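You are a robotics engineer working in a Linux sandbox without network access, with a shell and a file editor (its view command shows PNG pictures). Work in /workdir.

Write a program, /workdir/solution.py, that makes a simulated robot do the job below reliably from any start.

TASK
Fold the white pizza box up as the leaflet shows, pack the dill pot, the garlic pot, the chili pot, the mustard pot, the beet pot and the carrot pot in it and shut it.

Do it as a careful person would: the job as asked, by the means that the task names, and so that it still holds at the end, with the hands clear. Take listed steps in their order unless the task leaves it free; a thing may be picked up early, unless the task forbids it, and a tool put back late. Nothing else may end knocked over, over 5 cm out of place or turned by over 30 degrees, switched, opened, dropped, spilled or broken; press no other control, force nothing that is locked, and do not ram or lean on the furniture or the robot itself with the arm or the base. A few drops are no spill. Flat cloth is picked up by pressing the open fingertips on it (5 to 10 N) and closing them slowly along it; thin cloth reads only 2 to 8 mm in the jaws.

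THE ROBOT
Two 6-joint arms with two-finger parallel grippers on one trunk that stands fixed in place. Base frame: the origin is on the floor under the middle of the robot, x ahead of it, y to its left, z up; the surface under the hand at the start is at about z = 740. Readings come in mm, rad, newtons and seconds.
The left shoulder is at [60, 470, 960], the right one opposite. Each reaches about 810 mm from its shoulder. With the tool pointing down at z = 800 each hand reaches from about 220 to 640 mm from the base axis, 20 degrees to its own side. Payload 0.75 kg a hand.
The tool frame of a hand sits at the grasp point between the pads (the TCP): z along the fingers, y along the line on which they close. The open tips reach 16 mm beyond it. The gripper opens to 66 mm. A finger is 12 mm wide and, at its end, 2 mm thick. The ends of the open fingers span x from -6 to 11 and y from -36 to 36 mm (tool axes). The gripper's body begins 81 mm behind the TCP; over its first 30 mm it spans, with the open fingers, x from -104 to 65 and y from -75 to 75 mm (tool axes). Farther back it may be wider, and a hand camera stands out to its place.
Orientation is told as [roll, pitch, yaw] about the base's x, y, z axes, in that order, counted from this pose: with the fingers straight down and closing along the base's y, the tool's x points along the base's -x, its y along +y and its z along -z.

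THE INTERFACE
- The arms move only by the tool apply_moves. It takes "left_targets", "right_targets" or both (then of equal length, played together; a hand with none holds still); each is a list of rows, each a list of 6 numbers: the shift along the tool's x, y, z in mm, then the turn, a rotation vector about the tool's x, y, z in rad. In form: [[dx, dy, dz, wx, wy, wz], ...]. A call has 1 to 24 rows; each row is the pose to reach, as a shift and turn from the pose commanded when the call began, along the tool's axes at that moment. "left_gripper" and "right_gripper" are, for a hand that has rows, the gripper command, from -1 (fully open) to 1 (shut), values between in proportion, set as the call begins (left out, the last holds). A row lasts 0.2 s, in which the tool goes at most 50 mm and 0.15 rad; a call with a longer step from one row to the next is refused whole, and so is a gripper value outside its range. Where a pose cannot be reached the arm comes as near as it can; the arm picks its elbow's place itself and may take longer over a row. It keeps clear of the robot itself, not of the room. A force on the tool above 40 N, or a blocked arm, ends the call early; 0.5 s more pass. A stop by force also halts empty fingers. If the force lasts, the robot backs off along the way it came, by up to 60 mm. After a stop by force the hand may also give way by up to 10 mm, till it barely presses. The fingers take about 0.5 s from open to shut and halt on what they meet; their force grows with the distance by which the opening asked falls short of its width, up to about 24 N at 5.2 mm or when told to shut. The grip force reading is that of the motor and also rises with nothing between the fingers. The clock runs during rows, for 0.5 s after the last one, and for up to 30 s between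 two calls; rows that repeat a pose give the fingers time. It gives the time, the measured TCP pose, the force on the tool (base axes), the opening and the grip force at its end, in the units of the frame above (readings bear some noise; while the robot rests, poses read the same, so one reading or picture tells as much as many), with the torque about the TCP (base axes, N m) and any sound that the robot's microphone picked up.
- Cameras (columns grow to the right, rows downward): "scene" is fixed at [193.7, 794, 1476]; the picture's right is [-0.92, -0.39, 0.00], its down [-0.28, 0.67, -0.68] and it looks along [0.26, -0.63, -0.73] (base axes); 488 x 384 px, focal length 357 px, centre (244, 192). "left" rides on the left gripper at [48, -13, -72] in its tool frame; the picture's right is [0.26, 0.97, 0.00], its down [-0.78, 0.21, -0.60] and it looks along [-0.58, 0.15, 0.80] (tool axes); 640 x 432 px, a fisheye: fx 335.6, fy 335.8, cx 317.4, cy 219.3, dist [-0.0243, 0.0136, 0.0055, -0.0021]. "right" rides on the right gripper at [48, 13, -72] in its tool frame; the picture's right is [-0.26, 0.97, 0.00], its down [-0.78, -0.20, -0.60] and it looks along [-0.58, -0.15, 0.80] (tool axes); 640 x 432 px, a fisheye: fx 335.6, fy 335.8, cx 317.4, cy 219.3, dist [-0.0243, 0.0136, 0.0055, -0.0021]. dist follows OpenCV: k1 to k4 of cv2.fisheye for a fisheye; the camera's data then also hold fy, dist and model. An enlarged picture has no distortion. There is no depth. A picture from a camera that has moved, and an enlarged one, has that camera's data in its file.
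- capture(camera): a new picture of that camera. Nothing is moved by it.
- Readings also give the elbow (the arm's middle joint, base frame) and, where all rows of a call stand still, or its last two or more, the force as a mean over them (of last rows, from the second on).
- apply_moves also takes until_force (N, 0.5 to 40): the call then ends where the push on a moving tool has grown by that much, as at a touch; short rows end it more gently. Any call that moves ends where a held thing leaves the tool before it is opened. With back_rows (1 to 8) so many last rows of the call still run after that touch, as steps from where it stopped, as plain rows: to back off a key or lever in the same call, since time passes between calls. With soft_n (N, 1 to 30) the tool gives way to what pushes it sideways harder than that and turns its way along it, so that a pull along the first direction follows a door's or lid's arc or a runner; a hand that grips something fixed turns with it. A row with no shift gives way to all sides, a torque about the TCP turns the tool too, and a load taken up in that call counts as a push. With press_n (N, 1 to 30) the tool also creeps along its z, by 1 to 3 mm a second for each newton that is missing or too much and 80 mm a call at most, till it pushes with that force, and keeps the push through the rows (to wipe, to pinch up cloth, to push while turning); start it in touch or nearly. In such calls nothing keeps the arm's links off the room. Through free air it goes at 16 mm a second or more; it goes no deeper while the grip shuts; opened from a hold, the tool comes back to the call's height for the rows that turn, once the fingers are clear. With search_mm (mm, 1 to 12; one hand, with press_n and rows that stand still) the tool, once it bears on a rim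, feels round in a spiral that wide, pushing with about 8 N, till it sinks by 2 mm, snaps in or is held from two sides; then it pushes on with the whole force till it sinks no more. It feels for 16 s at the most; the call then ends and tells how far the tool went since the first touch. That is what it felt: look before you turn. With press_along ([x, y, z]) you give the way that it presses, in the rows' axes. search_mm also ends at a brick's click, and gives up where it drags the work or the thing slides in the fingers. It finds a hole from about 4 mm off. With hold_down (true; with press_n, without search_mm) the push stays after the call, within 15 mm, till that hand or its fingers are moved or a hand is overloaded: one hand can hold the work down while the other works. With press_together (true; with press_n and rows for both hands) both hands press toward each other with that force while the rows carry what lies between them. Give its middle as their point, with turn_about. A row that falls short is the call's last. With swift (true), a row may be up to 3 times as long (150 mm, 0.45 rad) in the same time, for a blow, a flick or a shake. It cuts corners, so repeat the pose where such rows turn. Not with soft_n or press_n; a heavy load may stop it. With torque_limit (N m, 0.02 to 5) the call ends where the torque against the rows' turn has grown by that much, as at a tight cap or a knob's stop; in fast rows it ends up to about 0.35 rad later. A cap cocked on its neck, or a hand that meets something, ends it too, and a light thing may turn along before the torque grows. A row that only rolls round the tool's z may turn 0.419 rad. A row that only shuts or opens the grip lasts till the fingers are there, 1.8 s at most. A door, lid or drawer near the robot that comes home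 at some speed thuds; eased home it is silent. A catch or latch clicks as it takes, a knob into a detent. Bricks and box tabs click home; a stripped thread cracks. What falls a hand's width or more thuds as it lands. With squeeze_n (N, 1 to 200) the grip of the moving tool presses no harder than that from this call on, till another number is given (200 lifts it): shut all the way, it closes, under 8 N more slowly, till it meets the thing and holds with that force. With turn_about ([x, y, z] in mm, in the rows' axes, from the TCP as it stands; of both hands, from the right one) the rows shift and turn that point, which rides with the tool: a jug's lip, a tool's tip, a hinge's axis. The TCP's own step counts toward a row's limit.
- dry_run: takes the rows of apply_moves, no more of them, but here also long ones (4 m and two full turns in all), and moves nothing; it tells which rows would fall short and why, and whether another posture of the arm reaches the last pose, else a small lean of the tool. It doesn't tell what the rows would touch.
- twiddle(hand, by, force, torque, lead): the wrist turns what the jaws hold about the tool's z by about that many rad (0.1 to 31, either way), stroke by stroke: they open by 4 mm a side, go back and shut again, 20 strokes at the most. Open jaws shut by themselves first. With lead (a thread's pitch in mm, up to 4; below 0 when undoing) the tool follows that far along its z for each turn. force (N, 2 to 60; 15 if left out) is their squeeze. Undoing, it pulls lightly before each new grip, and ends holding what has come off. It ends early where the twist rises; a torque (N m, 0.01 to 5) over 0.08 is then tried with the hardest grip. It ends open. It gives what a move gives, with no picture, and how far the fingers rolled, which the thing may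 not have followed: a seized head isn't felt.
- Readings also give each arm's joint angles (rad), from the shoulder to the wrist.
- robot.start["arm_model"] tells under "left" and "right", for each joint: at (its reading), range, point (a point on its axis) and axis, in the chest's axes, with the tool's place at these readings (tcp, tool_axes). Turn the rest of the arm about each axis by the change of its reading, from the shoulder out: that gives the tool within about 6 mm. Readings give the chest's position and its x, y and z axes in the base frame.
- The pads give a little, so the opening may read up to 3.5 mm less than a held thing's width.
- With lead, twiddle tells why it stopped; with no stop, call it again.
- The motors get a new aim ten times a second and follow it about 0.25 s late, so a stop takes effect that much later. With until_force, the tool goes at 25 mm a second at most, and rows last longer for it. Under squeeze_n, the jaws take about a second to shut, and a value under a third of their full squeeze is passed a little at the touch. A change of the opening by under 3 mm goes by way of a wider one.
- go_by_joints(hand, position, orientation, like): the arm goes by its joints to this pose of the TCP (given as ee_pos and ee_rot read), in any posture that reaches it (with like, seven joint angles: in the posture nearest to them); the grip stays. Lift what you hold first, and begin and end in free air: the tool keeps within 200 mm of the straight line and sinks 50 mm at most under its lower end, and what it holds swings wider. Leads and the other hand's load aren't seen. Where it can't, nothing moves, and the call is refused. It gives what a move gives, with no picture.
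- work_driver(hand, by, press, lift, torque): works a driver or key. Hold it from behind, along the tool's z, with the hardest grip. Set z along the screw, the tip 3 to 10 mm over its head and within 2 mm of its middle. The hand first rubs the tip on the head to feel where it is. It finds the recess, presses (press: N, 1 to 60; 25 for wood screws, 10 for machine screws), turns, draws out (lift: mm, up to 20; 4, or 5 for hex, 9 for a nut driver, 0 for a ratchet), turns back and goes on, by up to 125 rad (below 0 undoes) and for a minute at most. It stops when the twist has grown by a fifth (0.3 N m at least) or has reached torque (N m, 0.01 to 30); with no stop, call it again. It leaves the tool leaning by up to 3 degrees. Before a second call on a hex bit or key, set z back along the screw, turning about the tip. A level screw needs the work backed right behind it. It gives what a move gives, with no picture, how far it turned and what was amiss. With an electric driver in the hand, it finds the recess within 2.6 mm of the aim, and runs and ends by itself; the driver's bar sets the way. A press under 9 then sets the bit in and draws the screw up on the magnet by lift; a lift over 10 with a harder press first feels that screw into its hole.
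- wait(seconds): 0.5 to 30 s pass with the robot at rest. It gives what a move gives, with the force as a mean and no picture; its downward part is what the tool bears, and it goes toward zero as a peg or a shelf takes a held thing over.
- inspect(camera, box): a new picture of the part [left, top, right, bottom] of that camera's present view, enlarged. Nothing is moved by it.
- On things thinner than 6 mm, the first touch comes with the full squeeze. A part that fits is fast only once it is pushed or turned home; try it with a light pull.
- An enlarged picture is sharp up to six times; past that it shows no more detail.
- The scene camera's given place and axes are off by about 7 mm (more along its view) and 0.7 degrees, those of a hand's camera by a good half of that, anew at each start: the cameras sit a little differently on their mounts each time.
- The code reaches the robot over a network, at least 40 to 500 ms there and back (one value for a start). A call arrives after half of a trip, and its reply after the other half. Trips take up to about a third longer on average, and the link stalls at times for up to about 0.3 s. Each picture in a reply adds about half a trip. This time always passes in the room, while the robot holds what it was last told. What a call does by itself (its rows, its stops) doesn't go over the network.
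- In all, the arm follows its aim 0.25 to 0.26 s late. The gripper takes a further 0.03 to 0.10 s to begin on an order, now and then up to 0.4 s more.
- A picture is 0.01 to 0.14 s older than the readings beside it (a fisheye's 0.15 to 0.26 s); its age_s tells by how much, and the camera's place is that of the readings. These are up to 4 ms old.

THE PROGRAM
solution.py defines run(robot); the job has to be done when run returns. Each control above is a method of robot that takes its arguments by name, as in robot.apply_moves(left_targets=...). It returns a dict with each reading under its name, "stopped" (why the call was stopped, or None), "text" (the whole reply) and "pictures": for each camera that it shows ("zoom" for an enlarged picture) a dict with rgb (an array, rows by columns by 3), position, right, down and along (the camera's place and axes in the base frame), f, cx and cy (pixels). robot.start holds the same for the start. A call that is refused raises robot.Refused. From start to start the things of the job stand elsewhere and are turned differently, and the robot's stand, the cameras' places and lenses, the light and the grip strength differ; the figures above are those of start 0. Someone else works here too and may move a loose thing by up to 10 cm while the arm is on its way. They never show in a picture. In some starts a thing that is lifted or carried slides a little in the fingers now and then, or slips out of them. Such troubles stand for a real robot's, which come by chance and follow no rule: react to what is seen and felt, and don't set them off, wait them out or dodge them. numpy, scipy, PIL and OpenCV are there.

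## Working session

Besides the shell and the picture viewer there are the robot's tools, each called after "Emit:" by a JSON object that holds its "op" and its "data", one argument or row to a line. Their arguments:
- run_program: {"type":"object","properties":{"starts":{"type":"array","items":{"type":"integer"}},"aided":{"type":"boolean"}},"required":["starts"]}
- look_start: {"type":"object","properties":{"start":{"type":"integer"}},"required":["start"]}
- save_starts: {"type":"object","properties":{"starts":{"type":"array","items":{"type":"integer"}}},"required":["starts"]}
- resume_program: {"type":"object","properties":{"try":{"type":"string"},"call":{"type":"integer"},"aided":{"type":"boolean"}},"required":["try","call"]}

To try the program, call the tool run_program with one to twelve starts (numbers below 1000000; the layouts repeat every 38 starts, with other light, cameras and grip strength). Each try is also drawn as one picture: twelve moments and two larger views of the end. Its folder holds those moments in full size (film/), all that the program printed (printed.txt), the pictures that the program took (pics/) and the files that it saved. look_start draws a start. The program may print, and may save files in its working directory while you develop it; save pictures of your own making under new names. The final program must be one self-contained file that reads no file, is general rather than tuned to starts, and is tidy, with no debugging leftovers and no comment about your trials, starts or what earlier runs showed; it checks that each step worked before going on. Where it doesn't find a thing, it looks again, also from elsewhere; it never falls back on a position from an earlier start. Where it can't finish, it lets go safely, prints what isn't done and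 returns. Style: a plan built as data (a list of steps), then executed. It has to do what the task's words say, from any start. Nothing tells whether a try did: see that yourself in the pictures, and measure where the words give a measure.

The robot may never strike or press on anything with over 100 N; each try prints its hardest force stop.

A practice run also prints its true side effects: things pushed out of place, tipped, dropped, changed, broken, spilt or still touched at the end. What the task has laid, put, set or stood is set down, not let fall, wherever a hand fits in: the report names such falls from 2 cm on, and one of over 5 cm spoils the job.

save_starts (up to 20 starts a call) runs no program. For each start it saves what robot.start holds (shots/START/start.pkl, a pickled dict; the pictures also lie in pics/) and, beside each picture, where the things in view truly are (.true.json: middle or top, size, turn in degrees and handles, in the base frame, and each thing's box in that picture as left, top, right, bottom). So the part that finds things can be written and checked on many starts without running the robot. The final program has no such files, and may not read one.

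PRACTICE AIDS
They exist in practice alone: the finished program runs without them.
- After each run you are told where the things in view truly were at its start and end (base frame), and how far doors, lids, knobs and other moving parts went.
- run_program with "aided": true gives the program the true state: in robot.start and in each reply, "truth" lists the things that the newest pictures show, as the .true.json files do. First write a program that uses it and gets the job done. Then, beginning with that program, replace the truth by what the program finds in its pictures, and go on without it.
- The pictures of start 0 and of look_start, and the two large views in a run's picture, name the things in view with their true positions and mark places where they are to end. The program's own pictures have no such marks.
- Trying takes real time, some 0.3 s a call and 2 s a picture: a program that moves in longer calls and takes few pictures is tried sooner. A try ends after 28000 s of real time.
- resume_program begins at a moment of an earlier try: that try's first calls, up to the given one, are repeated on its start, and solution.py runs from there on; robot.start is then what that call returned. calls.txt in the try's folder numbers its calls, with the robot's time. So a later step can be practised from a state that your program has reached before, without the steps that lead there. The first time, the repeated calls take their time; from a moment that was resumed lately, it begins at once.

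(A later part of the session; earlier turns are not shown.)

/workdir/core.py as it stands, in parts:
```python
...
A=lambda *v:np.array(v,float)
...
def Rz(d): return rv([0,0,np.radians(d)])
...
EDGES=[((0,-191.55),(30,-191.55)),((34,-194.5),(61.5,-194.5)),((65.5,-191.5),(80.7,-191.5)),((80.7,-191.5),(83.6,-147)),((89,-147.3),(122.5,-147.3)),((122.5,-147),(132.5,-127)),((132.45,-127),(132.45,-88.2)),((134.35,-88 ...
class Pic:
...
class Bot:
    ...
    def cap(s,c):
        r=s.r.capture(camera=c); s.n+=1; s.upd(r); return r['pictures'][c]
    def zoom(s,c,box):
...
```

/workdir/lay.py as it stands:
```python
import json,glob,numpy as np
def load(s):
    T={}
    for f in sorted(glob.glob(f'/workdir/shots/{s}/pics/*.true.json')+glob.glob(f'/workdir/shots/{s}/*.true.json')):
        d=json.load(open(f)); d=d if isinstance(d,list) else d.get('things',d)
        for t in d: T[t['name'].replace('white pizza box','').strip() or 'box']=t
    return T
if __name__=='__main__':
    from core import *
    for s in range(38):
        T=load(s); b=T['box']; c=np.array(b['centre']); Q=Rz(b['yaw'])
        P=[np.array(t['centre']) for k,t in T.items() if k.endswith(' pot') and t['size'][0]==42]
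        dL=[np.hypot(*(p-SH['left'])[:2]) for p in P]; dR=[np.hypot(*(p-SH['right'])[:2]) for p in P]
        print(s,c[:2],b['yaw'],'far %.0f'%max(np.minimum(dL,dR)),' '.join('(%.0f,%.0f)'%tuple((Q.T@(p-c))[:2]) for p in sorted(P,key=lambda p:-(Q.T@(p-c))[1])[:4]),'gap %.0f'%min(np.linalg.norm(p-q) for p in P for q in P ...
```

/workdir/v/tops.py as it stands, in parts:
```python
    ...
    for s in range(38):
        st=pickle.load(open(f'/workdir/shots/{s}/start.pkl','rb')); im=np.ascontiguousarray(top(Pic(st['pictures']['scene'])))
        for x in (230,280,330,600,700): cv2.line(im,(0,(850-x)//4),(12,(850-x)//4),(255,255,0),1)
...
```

```bash
cd /workdir && cat runs/051_start15/log.txt 2>/dev/null | cut -c1-170 | tail -120; ls runs/051*/ | head -60
```

```text
521 plant: A -41 -27 3 B 25 -24 5 ph 1 w 66/0 F -0 -2 18 | 69 78 | 0 0 0 
523 ear: A -35 -26 3 B 7 -31 5 ph 3 w 42/0 F 4 2 25 | 91 77 | 4 1 -0 
525 ear: A -33 -27 3 B -4 -33 5 ph 4 w 30/0 F 4 1 22 | 112 77 | 6 0 -0 
527 ear: A -32 -27 3 B -14 -31 5 ph 6 w 19/0 F 6 3 21 | 130 76 | 7 0 -0 
529 ear: A -32 -27 3 B -19 -28 4 ph 6 w 13/16 F 5 2 19 | 139 76 | 7 1 0 
536 left: A -39 -26 79 B 17 -24 82 ph 3 w 56/0 F 0 0 -2 | 83 76 | -4 2 1 
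site left side left -1 0 3.50
544 plant: A 0 1 3 B 20 1 4 ph 3 w 20/1 F -1 -3 7 | 76 | 0 0 0 
546 shifted: A -10 16 78 B 10 16 79 ph 3 w 20/0 F -1 -0 -1 | 76 | -6 13 1 
site wall top left -1 0 2.38
555 plant: A -12 1 4 B 53 1 1 ph -2 w 66/0 F 0 0 8 | 0 0 | 0 0 0 
558 squeeze: A -9 0 3 B 46 -0 1 ph -2 w 56/14 F 10 3 19 | 1 -0 | -1 -0 -1 
563 lean: A -18 -4 3 B 16 -4 36 ph 44 w 47/14 F 9 3 24 | 6 45 | -15 -4 -1 
568 released: A -7 -3 57 B 59 -3 57 ph -0 w 66/0 F -3 -4 1 | -0 24 | -19 -1 -1 
571 plant: A -13 -0 3 B 49 -0 1 ph -3 w 61/0 F -2 -3 14 | -0 24 | 0 0 0 
574 squeeze: A -9 -1 3 B 37 -2 1 ph -2 w 46/14 F 8 2 19 | 1 26 | -4 -1 -0 
575 lean: A -10 -1 3 B 26 -2 5 ph 3 w 36/2 F 7 2 22 | 8 44 | -4 -1 -0 
579 released: A 8 -2 52 B 74 -2 52 ph -1 w 66/0 F -0 1 -2 | 1 24 | 7 2 0 
586 plant: A -13 -0 3 B 48 -0 1 ph -3 w 61/0 F -4 -3 10 | 1 24 | 0 0 0 
589 squeeze: A -10 0 3 B 27 0 1 ph -3 w 37/4 F 4 0 26 | 8 43 | 0 0 0 
596 clamp: A -7 -2 3 B -1 -2 4 ph 8 w 6/7 F 7 6 14 | 9 86 | -4 -1 -0 
599 lean: A -7 -3 4 B -5 -3 5 ph 42 w 2/30 F 4 4 23 | 17 114 | -6 -2 0 
603 open: A -18 -2 3 B 33 -1 6 ph 3 w 51/2 F -6 -6 14 | 3 66 | -16 -2 0 
611 plant: A -36 2 3 B 30 2 5 ph 1 w 66/0 F -1 -1 16 | 3 66 | -6 -0 0 
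614 leant: A -37 -1 4 B 6 -2 26 ph 28 w 49/0 F 6 7 15 | 8 83 | -6 -3 -1 
618 over: A -34 -4 3 B -15 -4 14 ph 28 w 22/0 F 6 5 16 | 12 125 | -6 -5 -1 
626 opened: A -42 -2 3 B 24 -2 12 ph 7 w 66/0 F -5 -3 13 | 6 75 | -18 -4 -0 
627 left: A -39 -2 78 B 26 -1 87 ph 8 w 66/0 F 0 1 -2 | 6 75 | -19 -5 -0 
site left side left -1 0 3.96
636 plant: A 1 2 3 B 21 2 4 ph 3 w 20/0 F -2 -2 5 | 76 | 0 1 -0 
638 shifted: A 41 4 79 B 61 4 80 ph 3 w 20/0 F 0 0 -2 | 76 | 29 5 0 
site front wall left -1 0 3.27
644 plant: A -4 -1 3 B 61 -1 1 ph -3 w 65/0 F -3 -4 15 | 0 6 75 77 79 76 73 | 0 0 0 
647 squeeze: A -1 -2 3 B 52 -2 1 ph -2 w 53/14 F 10 2 18 | 0 7 85 77 79 76 73 | -3 -0 -0 
652 lean: A -12 -5 5 B 25 -5 40 ph 44 w 51/14 F 6 1 25 | 45 13 93 77 79 76 73 | -13 -3 -1 
657 released: A 13 -0 57 B 79 -0 57 ph 0 w 66/0 F -3 -3 1 | 24 6 75 77 79 76 73 | 3 3 0 
663 plant: A -11 1 4 B 55 1 1 ph -2 w 66/0 F -3 -2 10 | 24 6 75 77 79 76 73 | 0 0 0 
666 squeeze: A -6 0 3 B 33 0 1 ph -3 w 39/4 F 4 -1 22 | 43 6 75 77 79 76 73 | -2 -0 0 
669 leant: A -7 -1 4 B 20 -1 26 ph 40 w 35/0 F 0 3 21 | 88 6 70 90 97 76 73 | -3 -1 0 
670 upright: A -5 -2 4 B 17 -2 23 ph 40 w 29/0 F 1 2 20 | 93 6 68 101 102 76 74 | -3 -1 0 
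676 left: A -31 -1 102 B 34 -1 114 ph 10 w 65/0 F -2 -2 -1 | 53 6 68 78 81 76 74 | -4 -3 -0 
site left side left -1 0 2.07
682 plant: A -24 1 4 B 42 1 6 ph 2 w 65/0 F 1 0 10 | 76 | -0 -0 -0 
685 closed: A -15 1 3 B 6 1 7 ph 10 w 21/0 F 9 -3 15 | 92 | 3 0 -0 
689 left: A -23 -2 78 B 33 -1 83 ph 5 w 56/0 F -0 0 -3 | 83 | -5 -1 -0 
site right side left 1 10 2.05
698 plant: A -22 -2 3 B 44 -2 6 ph 2 w 66/0 F -0 -1 12 | 74 | -0 0 0 
701 closed: A -20 1 3 B 1 1 7 ph 9 w 22/0 F 6 -3 10 | 90 | -4 2 -0 
705 left: A -25 -2 75 B 31 -2 79 ph 5 w 56/0 F 0 -1 -2 | 81 | -12 2 -1 
site left side left -1 0 3.89
714 plant: A 1 0 3 B 20 0 4 ph 3 w 19/0 F 0 1 7 | 82 | 0 -0 0 
716 shifted: A 44 9 79 B 64 9 80 ph 3 w 20/0 F 0 -1 -3 | 82 | 25 7 1 
site front wall left -1 0 3.08
726 ready: A 24 -0 75 B 71 -1 79 ph 4 w 47/0 F 0 1 -1 | 49 6 68 81 81 82 81 | 0 0 0 
727 roll: A 14 -2 65 B 61 -3 68 ph 4 w 47/0 F 4 4 -0 | 53 6 81 81 81 82 81 | 0 0 0 
728 roll: A 3 -3 60 B 49 -3 63 ph 4 w 47/0 F 3 3 1 | 60 7 94 83 82 81 80 | -0 -0 -0 
729 roll: A -7 -2 58 B 40 -3 62 ph 4 w 47/0 F 3 3 1 | 67 8 96 84 88 80 80 | -2 -0 -0 
730 roll: A -16 -2 57 B 30 -3 61 ph 4 w 47/0 F 4 3 1 | 75 8 95 89 96 80 80 | -3 -0 -0 
731 roll: A -24 -2 55 B 22 -3 59 ph 4 w 47/0 F 3 2 2 | 81 8 94 96 102 81 81 | -4 0 0 
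732 roll: A -29 -2 53 B 18 -3 57 ph 4 w 47/0 F 1 -3 9 | 86 8 95 102 109 83 84 | -4 0 0 
733 roll: A -32 0 51 B 15 0 54 ph 4 w 47/0 F -3 -4 13 | 91 8 96 109 116 85 87 | -3 3 0 
734 pinch: A -29 2 49 B 10 2 50 ph 1 w 39/1 F -5 -8 22 | 91 10 96 109 116 86 88 | -1 4 1 
736 pinch: A -35 -5 25 B -0 -5 25 ph -1 w 35/1 F 1 0 -2 | 57 6 76 83 82 83 81 | -28 4 1 
737 pinch: A -32 -3 19 B -1 -3 19 ph -0 w 31/0 F -2 -3 1 | 53 6 74 82 81 83 81 | -31 4 1 
738 pinch: A -29 -3 16 B -3 -3 15 ph -0 w 26/1 F -3 -3 3 | 52 5 73 82 80 82 81 | -34 4 1 
739 pinch: A -24 -2 13 B -3 -2 13 ph -0 w 22/2 F -1 -2 2 | 57 4 61 82 80 81 78 | -29 6 1 
741 pinch: A -21 -2 14 B -6 -2 14 ph -1 w 15/1 F -0 -0 -1 | 66 4 48 84 82 80 76 | -24 7 1 
743 pinch: A -12 -0 14 B -2 -0 14 ph 0 w 10/2 F 0 -1 -1 | 74 4 35 86 84 79 73 | -13 8 0 
744 full: A -9 0 15 B -5 0 15 ph 0 w 4/30 F -1 -0 -1 | 83 0 22 88 87 79 72 | -8 8 -0 
745 full: A -8 0 16 B -4 0 16 ph 0 w 4/30 F 0 0 1 | 83 0 22 88 87 79 72 | -7 9 -0 
746 drag: A -8 0 14 B -4 0 14 ph -0 w 4/30 F -7 -8 24 | 83 1 22 88 87 79 72 | -7 8 -0 
747 drag: A -8 0 14 B -4 1 14 ph -0 w 4/30 F -8 -12 30 | 83 1 22 88 87 79 72 | -7 8 -0 
750 light: A -6 2 16 B -2 2 16 ph 0 w 5/8 F 0 2 -2 | 83 1 22 88 87 79 72 | -5 10 -0 1
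top [  1.5  25.2 -60.  -40.   58.   60. ]
right tip [-15.8 -89.9  62. ]
759 top: A -7 -4 19 B -3 -4 19 ph -0 w 5/6 F -3 -0 -4 | 89 1 6 89 89 79 72 | -3 5 -11 2
   right [-18.2 -89.6  57.5] [-4.2 -8.2 20.6]
760 top: A 1 -8 19 B 5 -8 19 ph 0 w 4/5 F -0 1 -2 | 81 3 20 87 86 79 72 | 0 1 -0 1
   right [  1.6 -93.6   2.5] [ 0.1 -1.9  7.4]
761 top: A 1 -8 19 B 5 -8 19 ph 0 w 4/5 F 0 1 -1 | 82 3 20 87 86 79 72 | 0 1 -0 1
   right [  1.5 -93.9   2.6] [ 2.3  3.8 13.1]
763 ease: A -2 -7 20 B 7 -7 20 ph 0 w 9/2 F -1 -1 -2 | 74 4 29 86 84 78 72 | -3 1 0 1
764 ease: A -2 -8 20 B 9 -8 20 ph 0 w 11/0 F 1 1 0 | 70 5 29 84 82 78 72 | -6 1 0 1
765 ease: A -2 -8 20 B 9 -8 20 ph 0 w 11/2 F 0 -0 -0 | 70 5 29 84 82 78 72 | -7 2 1 
766 right off: A -2 -7 22 B 10 -7 22 ph 0 w 11/2 F 0 2 -1 | 75 4 28 86 84 78 72 | -2 4 -9 1
769 open: A -10 -5 31 B 21 -5 31 ph 0 w 30/0 F -1 -2 -0 | 54 4 29 78 81 77 72 | -12 9 1 
771 off: A -46 -6 107 B 20 -5 107 ph -0 w 66/0 F 0 1 -2 | 53 4 31 78 81 77 72 | -14 8 0 
site left side left -1 0 2.27
783 plant: A -24 0 3 B 42 1 5 ph 2 w 66/0 F -1 -1 8 | 77 | 0 0 0 
786 closed: A -14 1 3 B 7 1 7 ph 10 w 21/0 F 8 -3 15 | 91 | 4 1 -1 
790 left: A -23 -1 79 B 33 -0 84 ph 5 w 56/0 F -0 0 -2 | 82 | -5 -1 0 
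site right side left 1 0 0.83
798 plant: A -21 -1 2 B 45 -1 4 ph 2 w 66/0 F 0 0 10 | 72 | 0 0 0 
801 closed: A -21 1 3 B 0 1 6 ph 9 w 21/0 F 7 -2 10 | 88 | -6 3 -0 
805 left: A -23 -0 75 B 33 -0 79 ph 5 w 56/0 F 1 -2 -1 | 81 | -12 2 -1 
site left side left -1 0 3.93
811 plant: A 1 2 3 B 21 2 4 ph 3 w 20/0 F -1 -1 6 | 82 | 0 0 -0 
813 shifted: A 42 -6 79 B 62 -6 80 ph 3 w 20/0 F -0 -0 -2 | 82 | 28 -5 -0 
site front wall left -1 0 2.92
823 ready: A 44 0 75 B 91 0 78 ph 4 w 47/0 F 1 1 -0 | 42 6 47 78 81 82 81 | 0 0 0 
824 roll: A 34 -2 66 B 80 -2 69 ph 4 w 47/0 F 4 5 1 | 43 7 62 78 81 82 81 | 0 0 0 
825 roll: A 1 -1 59 B 47 -1 62 ph 4 w 47/0 F 3 3 -0 | 56 7 54 81 81 80 80 | -27 2 1 
826 roll: A -10 -2 56 B 36 -2 59 ph 4 w 47/0 F 3 3 0 | 57 6 53 81 81 80 80 | -40 2 1 
827 roll: A -21 -1 54 B 25 -1 57 ph 4 w 47/0 F 3 5 -2 | 57 6 53 81 81 80 80 | -52 2 2 
828 roll: A -27 -2 53 B 20 -2 56 ph 4 w 47/0 F 4 4 0 | 59 7 51 82 82 80 80 | -56 3 2 
829 roll: A -28 -2 53 B 19 -3 56 ph 4 w 47/0 F 5 4 2 | 60 7 52 82 82 79 80 | -56 3 2 
830 roll: A -27 -2 49 B 19 -2 53 ph 5 w 46/0 F 4 -1 6 | 60 7 52 82 82 79 80 | -56 2 2 
831 pinch: A -32 -2 36 B 7 -2 36 ph -0 w 39/0 F 0 -3 3 | 44 7 64 78 81 79 80 | -76 2 2 
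832 pinch: A -32 -5 26 B 3 -5 26 ph -0 w 35/0 F 2 2 5 | 45 8 62 78 81 79 80 | -80 1 1 
833 pinch: A -31 -7 16 B -1 -7 15 ph -1 w 30/0 F 2 -1 4 | 51 7 56 79 81 79 80 | -81 1 1 
834 pinch: A -28 -6 10 B -2 -6 9 ph -1 w 26/0 F -1 -3 1 | 53 6 47 79 81 79 80 | -81 1 1 
835 pinch: A -25 -5 7 B -4 -5 6 ph -1 w 21/0 F -2 -2 1 | 53 6 44 79 81 79 80 | -81 1 1 
836 pinch: A -21 -3 7 B -6 -3 7 ph -1 w 15/0 F -1 -3 1 | 53 6 44 79 81 79 80 | -81 1 1 
837 pinch: A -17 -4 7 B -7 -4 7 ph -1 w 10/0 F -2 -2 0 | 53 6 44 79 81 79 80 | -81 1 1 
838 full: A -12 -3 8 B -12 -3 8 ph -1 w 0/22 F -2 -1 0 | 53 6 44 79 81 79 80 | -81 1 1 
839 full: A -11 -3 9 B -11 -3 9 ph -1 w 0/22 F -1 -2 0 | 53 6 44 79 81 79 80 | -81 1 1 
840 drag: A -13 -5 0 B -13 -5 0 ph -1 w 0/22 F -3 -3 9 | 48 7 52 78 81 79 80 | -81 1 1 
841 drag: A -13 -5 0 B -13 -5 0 ph -1 w 0/22 F -6 -7 18 | 48 7 52 78 81 79 80 | -81 1 1 
844 light: A -9 -3 1 B -9 -3 1 ph -0 w 0/22 F 2 3 -1 | 47 6 50 78 81 79 80 | -80 0 1 
top [  0.    2.8 -60.  -25.   58.  120. ]
runs/051_start15/:
calls.txt
film
film.png
log.txt
out.txt
pics
printed.txt
shot_ears.pkl
shot_ears.png
shot_front.pkl
shot_front.png
shot_rolled.pkl
shot_rolled.png
shot_sides.pkl
shot_sides.png
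solution.py
st.pkl

runs/051_start23/:
calls.txt
film
film.png
log.txt
out.txt
pics
printed.txt
shot_ears.pkl
shot_ears.png
shot_lid.pkl
shot_lid.png
shot_lid2.pkl
shot_lid2.png
shot_lid3.pkl
shot_lid3.png
shot_shut.pkl
shot_shut.png
shot_sides.pkl
shot_sides.png
solution.py
st.pkl

runs/051_start24/:
calls.txt
film
film.png
log.txt
out.txt
pics
printed.txt
shot_ears.pkl
shot_ears.png
shot_lid.pkl
shot_lid.png
shot_lid2.pkl
shot_lid2.png
shot_lid3.pkl
shot_lid3.png
shot_shut.pkl
shot_shut.png
```

```bash
cd /workdir && grep -n -A40 "ready:" runs/051_start33/log.txt | cut -c1-150 | head -48; echo; tail -42 runs/051_start33/log.txt | cut -c1-160; echo; tail -36 runs/051_start24/log.txt | cut -c1-160
```

```text
211:836 ready: A 22 -0 70 B 68 -0 73 ph 4 w 47/0 F 2 4 -2 | 49 8 68 80 80 81 80 | 0 0 0 
212-837 roll: A 12 -2 64 B 59 -2 67 ph 4 w 47/0 F 2 4 -2 | 52 8 85 80 80 81 80 | -0 0 0 
213-838 roll: A 2 -2 60 B 49 -2 63 ph 4 w 47/0 F 3 3 0 | 57 9 95 81 81 80 80 | -2 0 0 
214-839 roll: A -6 -2 59 B 41 -3 63 ph 4 w 47/0 F 3 3 1 | 62 10 96 85 85 80 80 | -3 0 0 
215-840 roll: A -15 -1 59 B 32 -2 62 ph 4 w 47/0 F 3 3 3 | 69 10 96 93 94 80 80 | -4 1 1 
216-841 roll: A -24 -1 57 B 23 -2 60 ph 4 w 47/0 F 3 3 2 | 78 10 95 105 105 81 81 | -4 1 1 
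217-842 roll: A -28 -1 55 B 19 -2 59 ph 4 w 47/0 F 1 -3 10 | 82 10 95 111 112 84 84 | -5 1 1 
218-843 roll: A -33 1 52 B 14 1 56 ph 4 w 47/0 F -1 -5 14 | 89 10 96 119 120 88 88 | -3 4 1 
219-844 pinch: A -33 3 49 B 7 3 50 ph 0 w 40/1 F -4 -9 22 | 92 10 96 123 124 91 92 | -2 5 1 
220-847 pinch: A -35 -1 27 B 0 -1 27 ph -0 w 35/1 F -1 -0 1 | 90 15 120 90 90 85 85 | -0 4 0 
221-848 pinch: A -33 -3 19 B -0 -3 19 ph -0 w 33/3 F 1 -0 6 | 90 19 124 90 90 86 86 | -0 4 0 
222-849 pinch: A -28 -3 13 B -1 -3 13 ph -0 w 27/7 F 1 -3 4 | 90 26 126 90 90 86 86 | -1 4 0 
223-850 pinch: A -24 -1 11 B -1 -1 11 ph -0 w 22/6 F -1 -2 3 | 90 36 124 90 90 87 87 | -1 5 0 
224-851 pinch: A -19 -1 9 B -3 -1 9 ph -0 w 16/7 F -1 -1 1 | 90 46 123 90 90 87 87 | -3 6 1 1
225-852 pinch: A -17 -3 10 B -6 -3 10 ph -1 w 11/5 F -1 -1 0 | 90 55 121 90 90 88 88 | -6 4 1 
226-853 full: A -16 -3 10 B -7 -3 10 ph -1 w 8/23 F -2 -2 1 | 91 58 121 90 90 88 88 | -8 4 1 1
227-854 full: A -16 -3 9 B -7 -3 9 ph -1 w 8/24 F -0 -1 0 | 90 59 120 90 90 88 88 | -7 4 1 1
228-855 drag: A -16 -4 8 B -8 -4 8 ph -0 w 8/23 F 2 -0 20 | 90 60 120 90 90 88 88 | -7 3 1 
229-856 drag: A -16 -3 8 B -8 -3 8 ph -0 w 8/23 F -3 -5 26 | 90 60 119 90 90 88 88 | -7 3 1 
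230-859 light: A -17 -4 8 B -8 -4 8 ph -0 w 9/7 F 2 3 -2 | 90 60 119 90 90 88 88 | -8 3 1 
231-top [  1.2  14.2 -60.  -25.   50.   60. ]
232-right tip [-18.4 -90.4  69.1]
233-868 top: A -9 -6 9 B -0 -6 9 ph -0 w 9/7 F 1 4 -4 | 90 61 119 90 90 88 88 | -0 0 -0 1
234-   right [-18.3 -89.7  53.1] [-3.  -5.4 16.9]
235-869 top: A -9 -6 9 B -0 -6 9 ph -0 w 9/8 F 2 2 -5 | 90 64 116 90 90 88 88 | -0 0 -0 1
236-   right [-18.1 -90.   52.4] [-1.1 -0.9 28.1]
237-870 top: A -9 -6 9 B -0 -6 9 ph -0 w 9/8 F 2 1 -5 | 90 77 104 90 90 89 89 | -0 0 -0 1
238-   right [-17.5 -90.   51.7] [ 0.   1.  31.8]
239-872 ease: A -9 -7 9 B 1 -7 9 ph -0 w 10/0 F 0 0 0 | 90 84 96 90 90 89 89 | 1 0 -0 2
240-873 ease: A -9 -7 9 B 2 -7 9 ph -0 w 10/0 F -0 1 0 | 90 89 91 90 90 89 89 | 1 0 -0 2
241-874 ease: A -10 -7 9 B 3 -7 9 ph -0 w 13/0 F -0 -1 -1 | 90 91 89 90 90 89 89 | 1 0 -0 1
242-875 right off: A -10 -7 10 B 3 -7 10 ph -0 w 13/0 F -0 -2 -0 | 89 90 89 90 90 89 89 | 2 -0 3 
243-878 open: A -22 -9 9 B 8 -9 9 ph -0 w 30/0 F 2 4 -2 | 89 90 89 90 90 89 89 | 2 -0 3 
244-879 off: A -23 -7 88 B 7 -7 88 ph -0 w 30/0 F -1 1 -2 | 89 90 89 90 90 89 89 | 2 -0 3 
245-site left side left -1 0 3.86
246-891 plant: A 2 1 4 B 22 1 5 ph 4 w 20/0 F -1 -3 9 | 89 | 1 0 0 
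247-893 shifted: A 89 -14 80 B 109 -15 81 ph 3 w 20/0 F -1 1 -2 | 89 | 47 -5 -0 
248-site right lid wing left -1 -18 1.99
249-904 plant: A -11 -1 5 B 46 -1 3 ph -2 w 57/0 F 3 1 9 | 0 | 0 0 0 
250-907 squeeze: A -10 -0 5 B 39 -0 3 ph -2 w 49/16 F 9 1 18 | 1 | 0 0 0 
251-912 lean: A -15 -3 6 B 11 -3 31 ph 44 w 36/14 F 7 2 27 | 47 | -17 -2 -0 

1143 squeeze: A -6 0 3 B 29 0 2 ph -2 w 35/8 F 6 -1 14 | 30 | -7 4 0 
1150 clamp: A -3 0 3 B 1 0 3 ph 8 w 3/7 F 2 4 26 | 91 | -6 4 0 
1153 lean: A -4 -0 4 B -2 -0 6 ph 42 w 3/29 F 1 1 18 | 124 | -6 2 0 
1157 open: A -14 2 3 B 36 2 6 ph 3 w 51/1 F -3 -2 5 | 73 | -10 0 -0 
1165 plant: A -38 -0 3 B 27 -0 4 ph 1 w 66/0 F 0 3 18 | 73 | 0 0 0 
1168 leant: A -38 -1 4 B 5 -0 27 ph 28 w 48/0 F -1 1 22 | 101 | 2 0 0 
1173 over: A -32 -0 4 B -17 -0 13 ph 28 w 18/0 F 3 2 22 | 158 | 2 2 0 
1182 opened: A -40 -0 3 B 26 0 12 ph 8 w 66/0 F -2 -3 6 | 95 | -4 -0 -0 
1183 left: A -37 0 79 B 29 0 88 ph 8 w 66/0 F 0 -1 -2 | 95 | -5 4 1 
site left side left -1 0 2.87
1195 plant: A -1 1 5 B 19 1 6 ph 3 w 20/0 F -1 -1 14 | 89 | -0 -0 -0 
1197 shifted: A -14 -10 74 B 6 -10 75 ph 2 w 20/0 F 0 -0 -2 | 89 | -10 -11 -1 
hold 24 [-32.8 -21.4   5.3] [-0.2  1.2 20.7]
site back wall left 1 0 2.19
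1216 grasp: A 221 1 14 B 223 1 14 ph 5 w 2/28 F 3 1 5 | 0 -0 96 85 80 83 82 89 89 | 0 0 0 
1217 lift: A 218 1 45 B 220 1 45 ph 10 w 2/29 F 1 1 -3 | 0 5 91 85 80 83 82 89 89 | 0 0 0 
1218 lift: A 208 1 82 B 210 1 82 ph 15 w 2/29 F 1 -1 -3 | 0 9 85 85 80 83 82 89 89 | 0 0 0 
1219 lift: A 187 0 123 B 189 0 124 ph 22 w 2/29 F 1 1 -3 | 0 13 79 85 80 83 82 89 89 | 0 0 0 
1220 lift: A 157 0 161 B 159 0 162 ph 28 w 2/30 F 1 3 -1 | 0 16 72 85 80 83 82 89 89 | 0 0 0 
1221 lift: A 119 0 192 B 121 0 193 ph 35 w 2/29 F 3 2 -2 | 0 15 67 85 80 83 82 89 89 | 0 0 0 
1225 let go: A 136 1 153 B 196 1 180 ph 25 w 66/0 F 1 0 -2 | 0 1 85 85 80 85 82 89 89 | 0 -0 -0 
1227 behind: A 165 -4 24 B 226 -2 1 ph -20 w 65/0 F -0 1 6 | 0 -1 85 85 80 85 82 89 89 | 0 -0 -0 
1228 push: A 89 2 149 B 153 1 134 ph -14 w 66/1 F 0 0 -3 | 0 10 85 85 80 85 82 89 89 | 0 -0 -0 
1229 push: A 46 1 177 B 111 1 168 ph -8 w 66/0 F 1 3 -1 | 0 14 85 85 80 85 82 89 89 | 0 -0 -0 
1230 push: A -5 2 192 B 61 2 190 ph -1 w 66/0 F 1 3 -1 | 0 14 85 85 80 85 82 89 89 | -1 0 0 
1231 push: A -60 2 196 B 6 2 197 ph 1 w 66/0 F 3 3 -0 | 0 14 85 85 80 85 82 89 89 | -4 -1 -0 
1232 push: A -87 3 194 B -21 3 195 ph 0 w 66/1 F 3 2 -0 | 0 13 85 85 80 85 82 89 89 | -4 -1 -0 
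1233 push: A -112 2 187 B -46 2 188 ph 0 w 66/0 F 3 3 -1 | 0 17 85 85 80 85 82 89 89 | -5 -1 -0 
1234 push: A -141 2 174 B -75 2 175 ph 0 w 66/1 F 3 3 1 | 0 30 85 85 80 90 82 89 89 | -5 -1 -0 
1238 shut: A -142 2 174 B -76 1 175 ph 0 w 66/0 F 3 1 0 | 90 23 85 85 80 90 82 89 89 | -25 -1 0 
1239 shut: A -142 2 174 B -76 1 175 ph 0 w 66/0 F 2 2 0 | 90 23 85 85 80 90 82 89 89 | -26 -1 0 
1240 shut: A -142 2 174 B -76 1 174 ph 0 w 66/1 F 3 2 0 | 90 23 85 85 80 90 82 89 89 | -26 -1 0 
1242 shut: A -142 1 174 B -76 1 174 ph 0 w 66/0 F 2 2 -0 | 90 23 85 85 80 90 82 89 89 | -26 -1 0 
1243 shut: A -142 1 174 B -76 1 174 ph 0 w 66/0 F 3 2 0 | 90 23 85 85 80 90 82 89 89 | -26 -1 0 
1244 shut: A -142 1 174 B -76 1 174 ph 0 w 66/1 F 2 2 0 | 90 23 85 85 80 90 82 89 89 | -26 -2 -0 
1246 shut: A -142 1 174 B -76 1 174 ph 0 w 66/0 F 2 2 1 | 90 23 85 85 80 90 82 89 89 | -26 -2 -0 
1247 shut: A -142 1 174 B -76 1 174 ph 0 w 66/0 F 2 2 1 | 90 23 85 85 80 90 82 89 89 | -26 -2 -0 
1248 pressed: A -143 1 174 B -77 1 175 ph 0 w 66/1 F 2 1 0 | 90 23 85 85 80 90 82 89 89 | -26 -2 -0 
1251 up: A -144 1 180 B -78 1 181 ph 1 w 66/0 F 0 -0 -2 | 83 19 85 85 80 89 89 89 89 | -59 -2 -1 
1252 up: A -144 1 195 B -78 1 195 ph 1 w 66/0 F 0 -1 -2 | 78 18 85 85 80 89 89 89 89 | -74 -2 -1 1
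1253 up: A -144 1 230 B -78 1 230 ph 1 w 66/0 F -1 -1 -2 | 73 17 85 85 80 88 88 89 89 | -75 -2 -1 6
1254 up: A -145 2 294 B -79 1 294 ph 0 w 66/0 F 3 4 -2 | 36 9 85 85 80 85 84 89 89 | -77 -4 -2 

698 over: A -32 -0 3 B -17 -0 12 ph 29 w 17/0 F 2 0 20 | 158 | 2 -0 -0 
706 opened: A -43 -1 3 B 22 -1 12 ph 8 w 66/1 F -4 -4 6 | 95 | -7 -0 0 
707 left: A -39 -0 81 B 26 -0 90 ph 8 w 65/0 F -0 0 -2 | 95 | -6 0 0 
site left side left -1 0 2.41
719 plant: A -0 2 4 B 20 2 5 ph 3 w 20/0 F -2 -3 7 | 82 | 0 0 0 
721 shifted: A -15 -10 76 B 4 -10 76 ph 2 w 20/0 F -0 0 -2 | 82 | -13 -12 -0 
hold 21 [-33.3 -22.6   3.2] [-0.3  1.  22.9]
site back wall left 1 0 2.01
744 grasp: A 220 0 15 B 223 0 15 ph 5 w 2/28 F 2 0 10 | 0 -0 96 89 81 83 78 82 80 | 0 0 0 
745 lift: A 217 0 45 B 219 0 45 ph 10 w 2/28 F 1 -1 -3 | 0 4 92 89 81 83 78 82 80 | 0 0 0 
746 lift: A 207 -1 82 B 209 -1 82 ph 15 w 2/28 F 1 0 -3 | 0 9 86 89 81 83 78 82 80 | 0 0 0 
747 lift: A 186 -1 124 B 188 -1 125 ph 22 w 2/28 F -1 -0 -3 | 0 13 80 89 81 83 78 82 80 | 0 0 0 
748 lift: A 158 -1 160 B 160 -1 161 ph 28 w 2/28 F 2 1 -1 | 0 13 74 89 81 83 78 82 80 | 0 0 0 
749 lift: A 119 -1 192 B 121 -1 194 ph 35 w 2/29 F 3 3 -1 | 0 13 68 89 81 83 78 82 80 | 0 0 0 
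753 let go: A 137 1 152 B 197 1 180 ph 25 w 66/0 F -0 -0 -2 | 0 -2 87 89 81 83 78 82 80 | -0 -0 -0 
755 behind: A 167 -3 26 B 228 -1 3 ph -21 w 65/0 F -0 1 7 | 0 -5 1 89 81 83 78 82 80 | -0 -0 -0 
756 push: A 90 3 149 B 154 3 134 ph -13 w 66/0 F 0 -0 -2 | 0 -3 1 89 81 83 78 82 80 | 0 0 0 
757 push: A 46 3 176 B 111 2 167 ph -7 w 66/0 F 2 1 -1 | 7 -3 1 89 81 83 78 82 80 | 0 0 0 
758 push: A -5 3 189 B 61 2 188 ph -1 w 66/0 F 1 2 -1 | 7 -3 1 89 81 83 78 82 80 | 0 0 0 
759 push: A -61 2 194 B 5 2 195 ph 1 w 66/0 F 2 2 -2 | 7 -3 1 89 81 83 78 82 80 | 0 0 0 
760 push: A -88 3 192 B -22 3 193 ph 1 w 66/0 F 3 2 0 | 7 -3 1 89 81 83 78 82 80 | 0 0 0 
761 push: A -114 4 185 B -48 4 186 ph 1 w 66/0 F 2 2 0 | 7 -3 1 89 81 83 78 82 80 | 0 0 0 
762 push: A -142 4 171 B -76 4 172 ph 1 w 66/0 F 3 2 -1 | 7 -3 1 89 81 83 78 82 80 | 0 0 0 
766 shut: A -142 3 171 B -76 3 172 ph 1 w 66/0 F 3 2 0 | 7 -3 1 89 81 83 78 82 80 | 0 0 0 
767 shut: A -142 3 171 B -76 3 172 ph 1 w 66/0 F 2 2 0 | 7 -3 1 89 81 83 78 82 80 | 0 0 0 
768 shut: A -143 3 171 B -77 3 172 ph 1 w 66/0 F 1 1 -0 | 7 -3 1 89 81 83 78 82 80 | 0 0 0 
770 shut: A -143 3 171 B -77 3 172 ph 1 w 66/0 F 2 0 0 | 7 -3 1 89 81 83 78 82 80 | 0 0 0 
771 shut: A -143 3 171 B -77 3 172 ph 1 w 66/0 F 1 1 -0 | 7 -3 1 89 81 83 78 82 80 | 0 0 0 
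772 shut: A -143 3 171 B -77 3 172 ph 1 w 66/0 F 2 0 0 | 7 -3 1 89 81 83 78 82 80 | 0 0 0 
774 shut: A -143 3 171 B -77 3 172 ph 1 w 66/0 F 1 0 0 | 7 -3 1 89 81 83 78 82 80 | 0 0 0 
775 shut: A -143 3 171 B -77 3 172 ph 1 w 66/0 F 1 1 -0 | 7 -3 1 89 81 83 78 82 80 | 0 0 0 
776 pressed: A -143 3 171 B -77 3 172 ph 1 w 66/0 F 0 1 -0 | 7 -3 1 89 81 83 78 82 80 | 0 0 0 
779 up: A -143 3 177 B -77 3 179 ph 1 w 66/0 F 1 0 -2 | 7 -3 1 89 81 83 78 82 80 | 0 0 0 
780 up: A -143 3 189 B -77 3 191 ph 2 w 66/0 F -1 -1 -2 | 7 -3 1 89 81 83 78 82 80 | 0 0 0 
781 up: A -144 3 227 B -78 3 228 ph 1 w 66/0 F -3 -3 0 | 7 -3 1 89 81 83 78 82 80 | 0 0 0 
782 up: A -142 1 287 B -77 1 289 ph 1 w 66/0 F 3 4 -1 | 7 -3 1 89 81 83 78 82 80 | 0 0 0 
```

```bash
cd /workdir && python mont.py v/a.png 3 0.8 runs/051_start33/shot_{sides,ears,front,rolled,lid,lid2,lid3,shut}.png runs/051_start24/shot_shut.png; cat mont.py; cat runs/051_start33/printed.txt | tail -30
```

```text
import sys
from PIL import Image, ImageDraw
def mont(files,out,cols=3,scale=1.0,crop=None):
    ims=[Image.open(f).convert('RGB') for f in files]
    if crop: ims=[i.crop(crop) for i in ims]
    w=int(max(i.size[0] for i in ims)*scale);h=int(max(i.size[1] for i in ims)*scale)
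    rows=(len(ims)+cols-1)//cols
    M=Image.new('RGB',(w*min(cols,len(ims)),h*rows))
    for k,(i,f) in enumerate(zip(ims,files)):
        i=i.resize((int(i.size[0]*scale),int(i.size[1]*scale)),Image.LANCZOS)
        ImageDraw.Draw(i).text((3,3),f.split('/')[-1],fill=(0,255,0))
        M.paste(i,(w*(k%cols),h*(k//cols)))
    M.save(out)
if __name__=='__main__':
    mont(sys.argv[4:],sys.argv[1],int(sys.argv[2]),float(sys.argv[3]))
```

View /workdir/v/a.png

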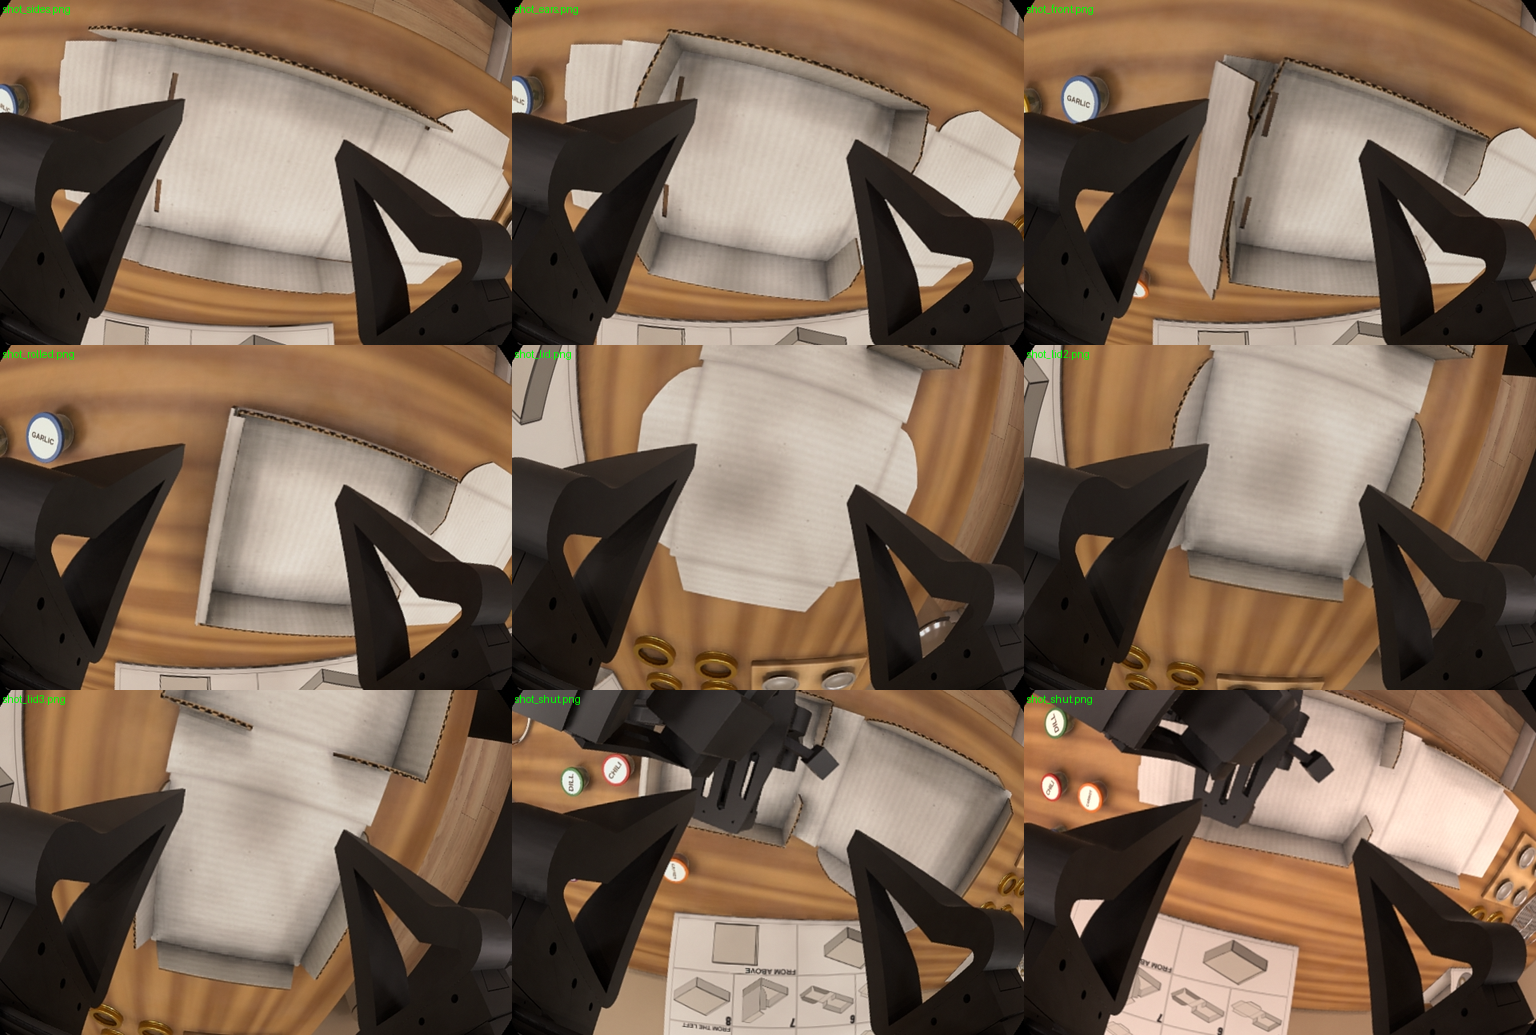

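```bash
cd /workdir && for s in 15 3 33 53 23 24; do grep -E "^site|over:|opened:|^[0-9]+ left:" runs/051_start$s/log.txt | awk '/^site/{n=$2" "$3" "$4} /over:/{split($0,a,"|"); split(a[1],b," "); o=a[2]; ax=b[4]; w=b[14]} /opened:/{p=1} /left:/{if(p){split($0,a,"|"); print n, "A",ax,"w",w,"max",o,"rest",a[2]; p=0}}'; echo; done | paste - - - - - - - - | cut -c1-400
cat > v/tray.py <<'E'
import sys; sys.path.insert(0,'/workdir')
from ops import *
from lay import load
for s in range(38):
    T=load(s); b=T['box']; o=[]
    for k,t in T.items():
        if 'centre' in t and 'size' in t and k not in('box','inside') and not k.endswith(' pot') and t['centre'][1]>250 and 'now' not in t and t['centre'][2]>700:
            c=A(*t['centre']); sz=A(*t['size']); Q=Rz(t.get('yaw',0) or 0)
            P=np.array([c+Q@A(i*sz[0]/2,j*sz[1]/2,0) for i in np.linspace(-1,1,15) for j in np.linspace(-1,1,15)]); o.append((k,P,sz[2]))
    out=[]
    for x,yaw in ((405,-5),(400,-10),(405,0)):
        for y in range(100,300,5):
            hit=None
            for k,P,h in o:
                L=(P-A(x,y,0))@Rz(yaw); m=((abs(L[:,0])<90)&(L[:,1]<353+25))|((abs(L[:,0])<145)&(L[:,1]<310))
                if m.any(): hit=k
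            if hit: break
        out.append(f'{y-5} {hit}')
    print(s,b['centre'][:2],b['yaw'],'|',' | '.join(out))
print([(k,h) for k,P,h in o])
E
python v/tray.py
```

```text
left side left A -34 w 26/6 max  137  rest  82 	right side left A -41 w 27/3 max  135  rest  81 	wall top left A -34 w 22/0 max  12 125  rest  6 75 		left side left A -35 w 27/6 max  138  rest  83 	right side left A -40 w 27/1 max  134  rest  80 	left side left A -39 w 27/4 max  136  rest  82 	wall top left A -39 w 24/0 max  10 141  rest  2 86 
right lid wing A -41 w 28/1 max  135  rest  81 	left lid wing A -32 w 22/0 max  146  rest  88 	lid flap left A -35 w 20/0 max  154  rest  93 		left side left A -34 w 25/4 max  136  rest  81 	right side left A -39 w 28/2 max  134  rest  80 	wall top left A -33 w 22/0 max  17 133  rest  8 80 	right lid wing A -38 w 26/0 max  134  rest  81 
left lid wing A -32 w 22/0 max  141  rest  85 	lid flap left A -32 w 18/0 max  158  rest  95 		left side left A -31 w 24/6 max  138  rest  83 	right side left A -40 w 27/1 max  130  rest  77 	left side left A -40 w 26/5 max  137  rest  82 	wall top left A -37 w 23/0 max  16 129  rest  8 78 	right lid wing A -38 w 24/0 max  27  rest  15 
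	left side left A -33 w 25/6 max  138  rest  83 	right side left A -41 w 28/0 max  124  rest  74 	left side left A -41 w 27/5 max  137  rest  82 	right lid wing A -41 w 27/1 max  129  rest  77 	left lid wing A -33 w 22/0 max  145  rest  87 	lid flap left A -32 w 18/0 max  155  rest  94 	
left side left A -35 w 26/6 max  138  rest  82 	right side left A -41 w 26/0 max  118  rest  73 	left side left A -40 w 26/4 max  136  rest  81 	right lid wing A -40 w 27/1 max  136  rest  82 	left lid wing A -32 w 22/0 max  148  rest  89 	lid flap left A -32 w 17/0 max  158  rest  95 		
0 [423.0, 197.0] 7.0 | 290 None | 290 None | 290 None
1 [365.0, 83.0] -9.0 | 290 None | 290 None | 290 None
2 [450.0, 200.0] 12.0 | 290 None | 290 None | 290 None
3 [389.0, 238.0] -17.0 | 290 None | 290 None | 290 None
4 [418.0, 157.0] 16.0 | 290 None | 290 None | 290 None
5 [485.0, 162.0] 7.0 | 290 None | 290 None | 290 None
6 [400.0, 231.0] 30.0 | 290 None | 290 None | 290 None
7 [500.0, 340.0] 33.0 | 290 None | 290 None | 290 None
8 [442.0, 126.0] -26.0 | 290 None | 290 None | 290 None
9 [453.0, 257.0] 24.0 | 290 None | 290 None | 290 None
10 [359.0, 170.0] -20.0 | 290 None | 290 None | 290 None
11 [379.0, 112.0] -3.0 | 290 None | 290 None | 290 None
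12 [378.0, 223.0] 3.0 | 290 None | 290 None | 290 None
13 [459.0, 187.0] -32.0 | 290 None | 290 None | 290 None
14 [450.0, 65.0] 10.0 | 290 None | 290 None | 290 None
15 [395.0, 236.0] -11.0 | 290 None | 290 None | 290 None
16 [429.0, 230.0] 14.0 | 290 None | 290 None | 290 None
17 [477.0, 135.0] -1.0 | 290 None | 290 None | 290 None
18 [403.0, 110.0] 30.0 | 290 None | 290 None | 290 None
19 [447.0, 289.0] 35.0 | 290 None | 290 None | 290 None
20 [349.0, 233.0] 2.0 | 290 None | 290 None | 290 None
21 [452.0, 306.0] 37.0 | 290 None | 290 None | 290 None
22 [478.0, 139.0] -7.0 | 290 None | 290 None | 290 None
23 [423.0, 140.0] -11.0 | 290 None | 290 None | 290 None
24 [409.0, 153.0] -5.0 | 290 None | 290 None | 290 None
25 [362.0, 46.0] -24.0 | 290 None | 290 None | 290 None
26 [407.0, 150.0] 10.0 | 290 None | 290 None | 290 None
27 [420.0, 114.0] 22.0 | 290 None | 290 None | 290 None
28 [468.0, 277.0] 24.0 | 290 None | 290 None | 290 None
29 [448.0, 229.0] 29.0 | 290 None | 290 None | 290 None
30 [517.0, 211.0] -8.0 | 290 None | 290 None | 290 None
31 [412.0, 81.0] 13.0 | 290 None | 290 None | 290 None
32 [431.0, 189.0] 25.0 | 290 None | 290 None | 290 None
33 [432.0, 262.0] -2.0 | 290 None | 290 None | 290 None
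34 [464.0, 158.0] -7.0 | 290 None | 290 None | 290 None
35 [482.0, 101.0] -6.0 | 290 None | 290 None | 290 None
36 [353.0, 254.0] -3.0 | 290 None | 290 None | 290 None
37 [418.0, 246.0] -25.0 | 290 None | 290 None | 290 None
[]
```

```bash
cd /workdir && cat > v/tops2.py <<'E'
import sys; sys.path.insert(0,'/workdir')
from core import *
from lay import load
from v.tops import top
ims=[]
for s in range(38):
    st=pickle.load(open(f'/workdir/shots/{s}/start.pkl','rb')); im=np.ascontiguousarray(top(Pic(st['pictures']['scene']),200,760,330,850,2.5))
    y=np.clip(load(s)['box']['centre'][1],160,235); px=lambda p:(int((850-p[1])/2.5),int((760-p[0])/2.5))
    for a,b in EDGES:
        for m in(1,-1): cv2.line(im,px(A(405,y,0)+Rz(-5)@A(m*a[0],a[1],0)),px(A(405,y,0)+Rz(-5)@A(m*b[0],b[1],0)),(0,255,255),1)
    cv2.putText(im,str(s),(4,14),0,.55,(0,255,0),2); ims.append(im)
ims+=[ims[0]*0]*2
cv2.imwrite('/workdir/v/a.png',np.vstack([np.hstack(ims[i:i+8]) for i in range(0,40,8)])[...,::-1])
E
python v/tops2.py
```

```text
(no output)
```

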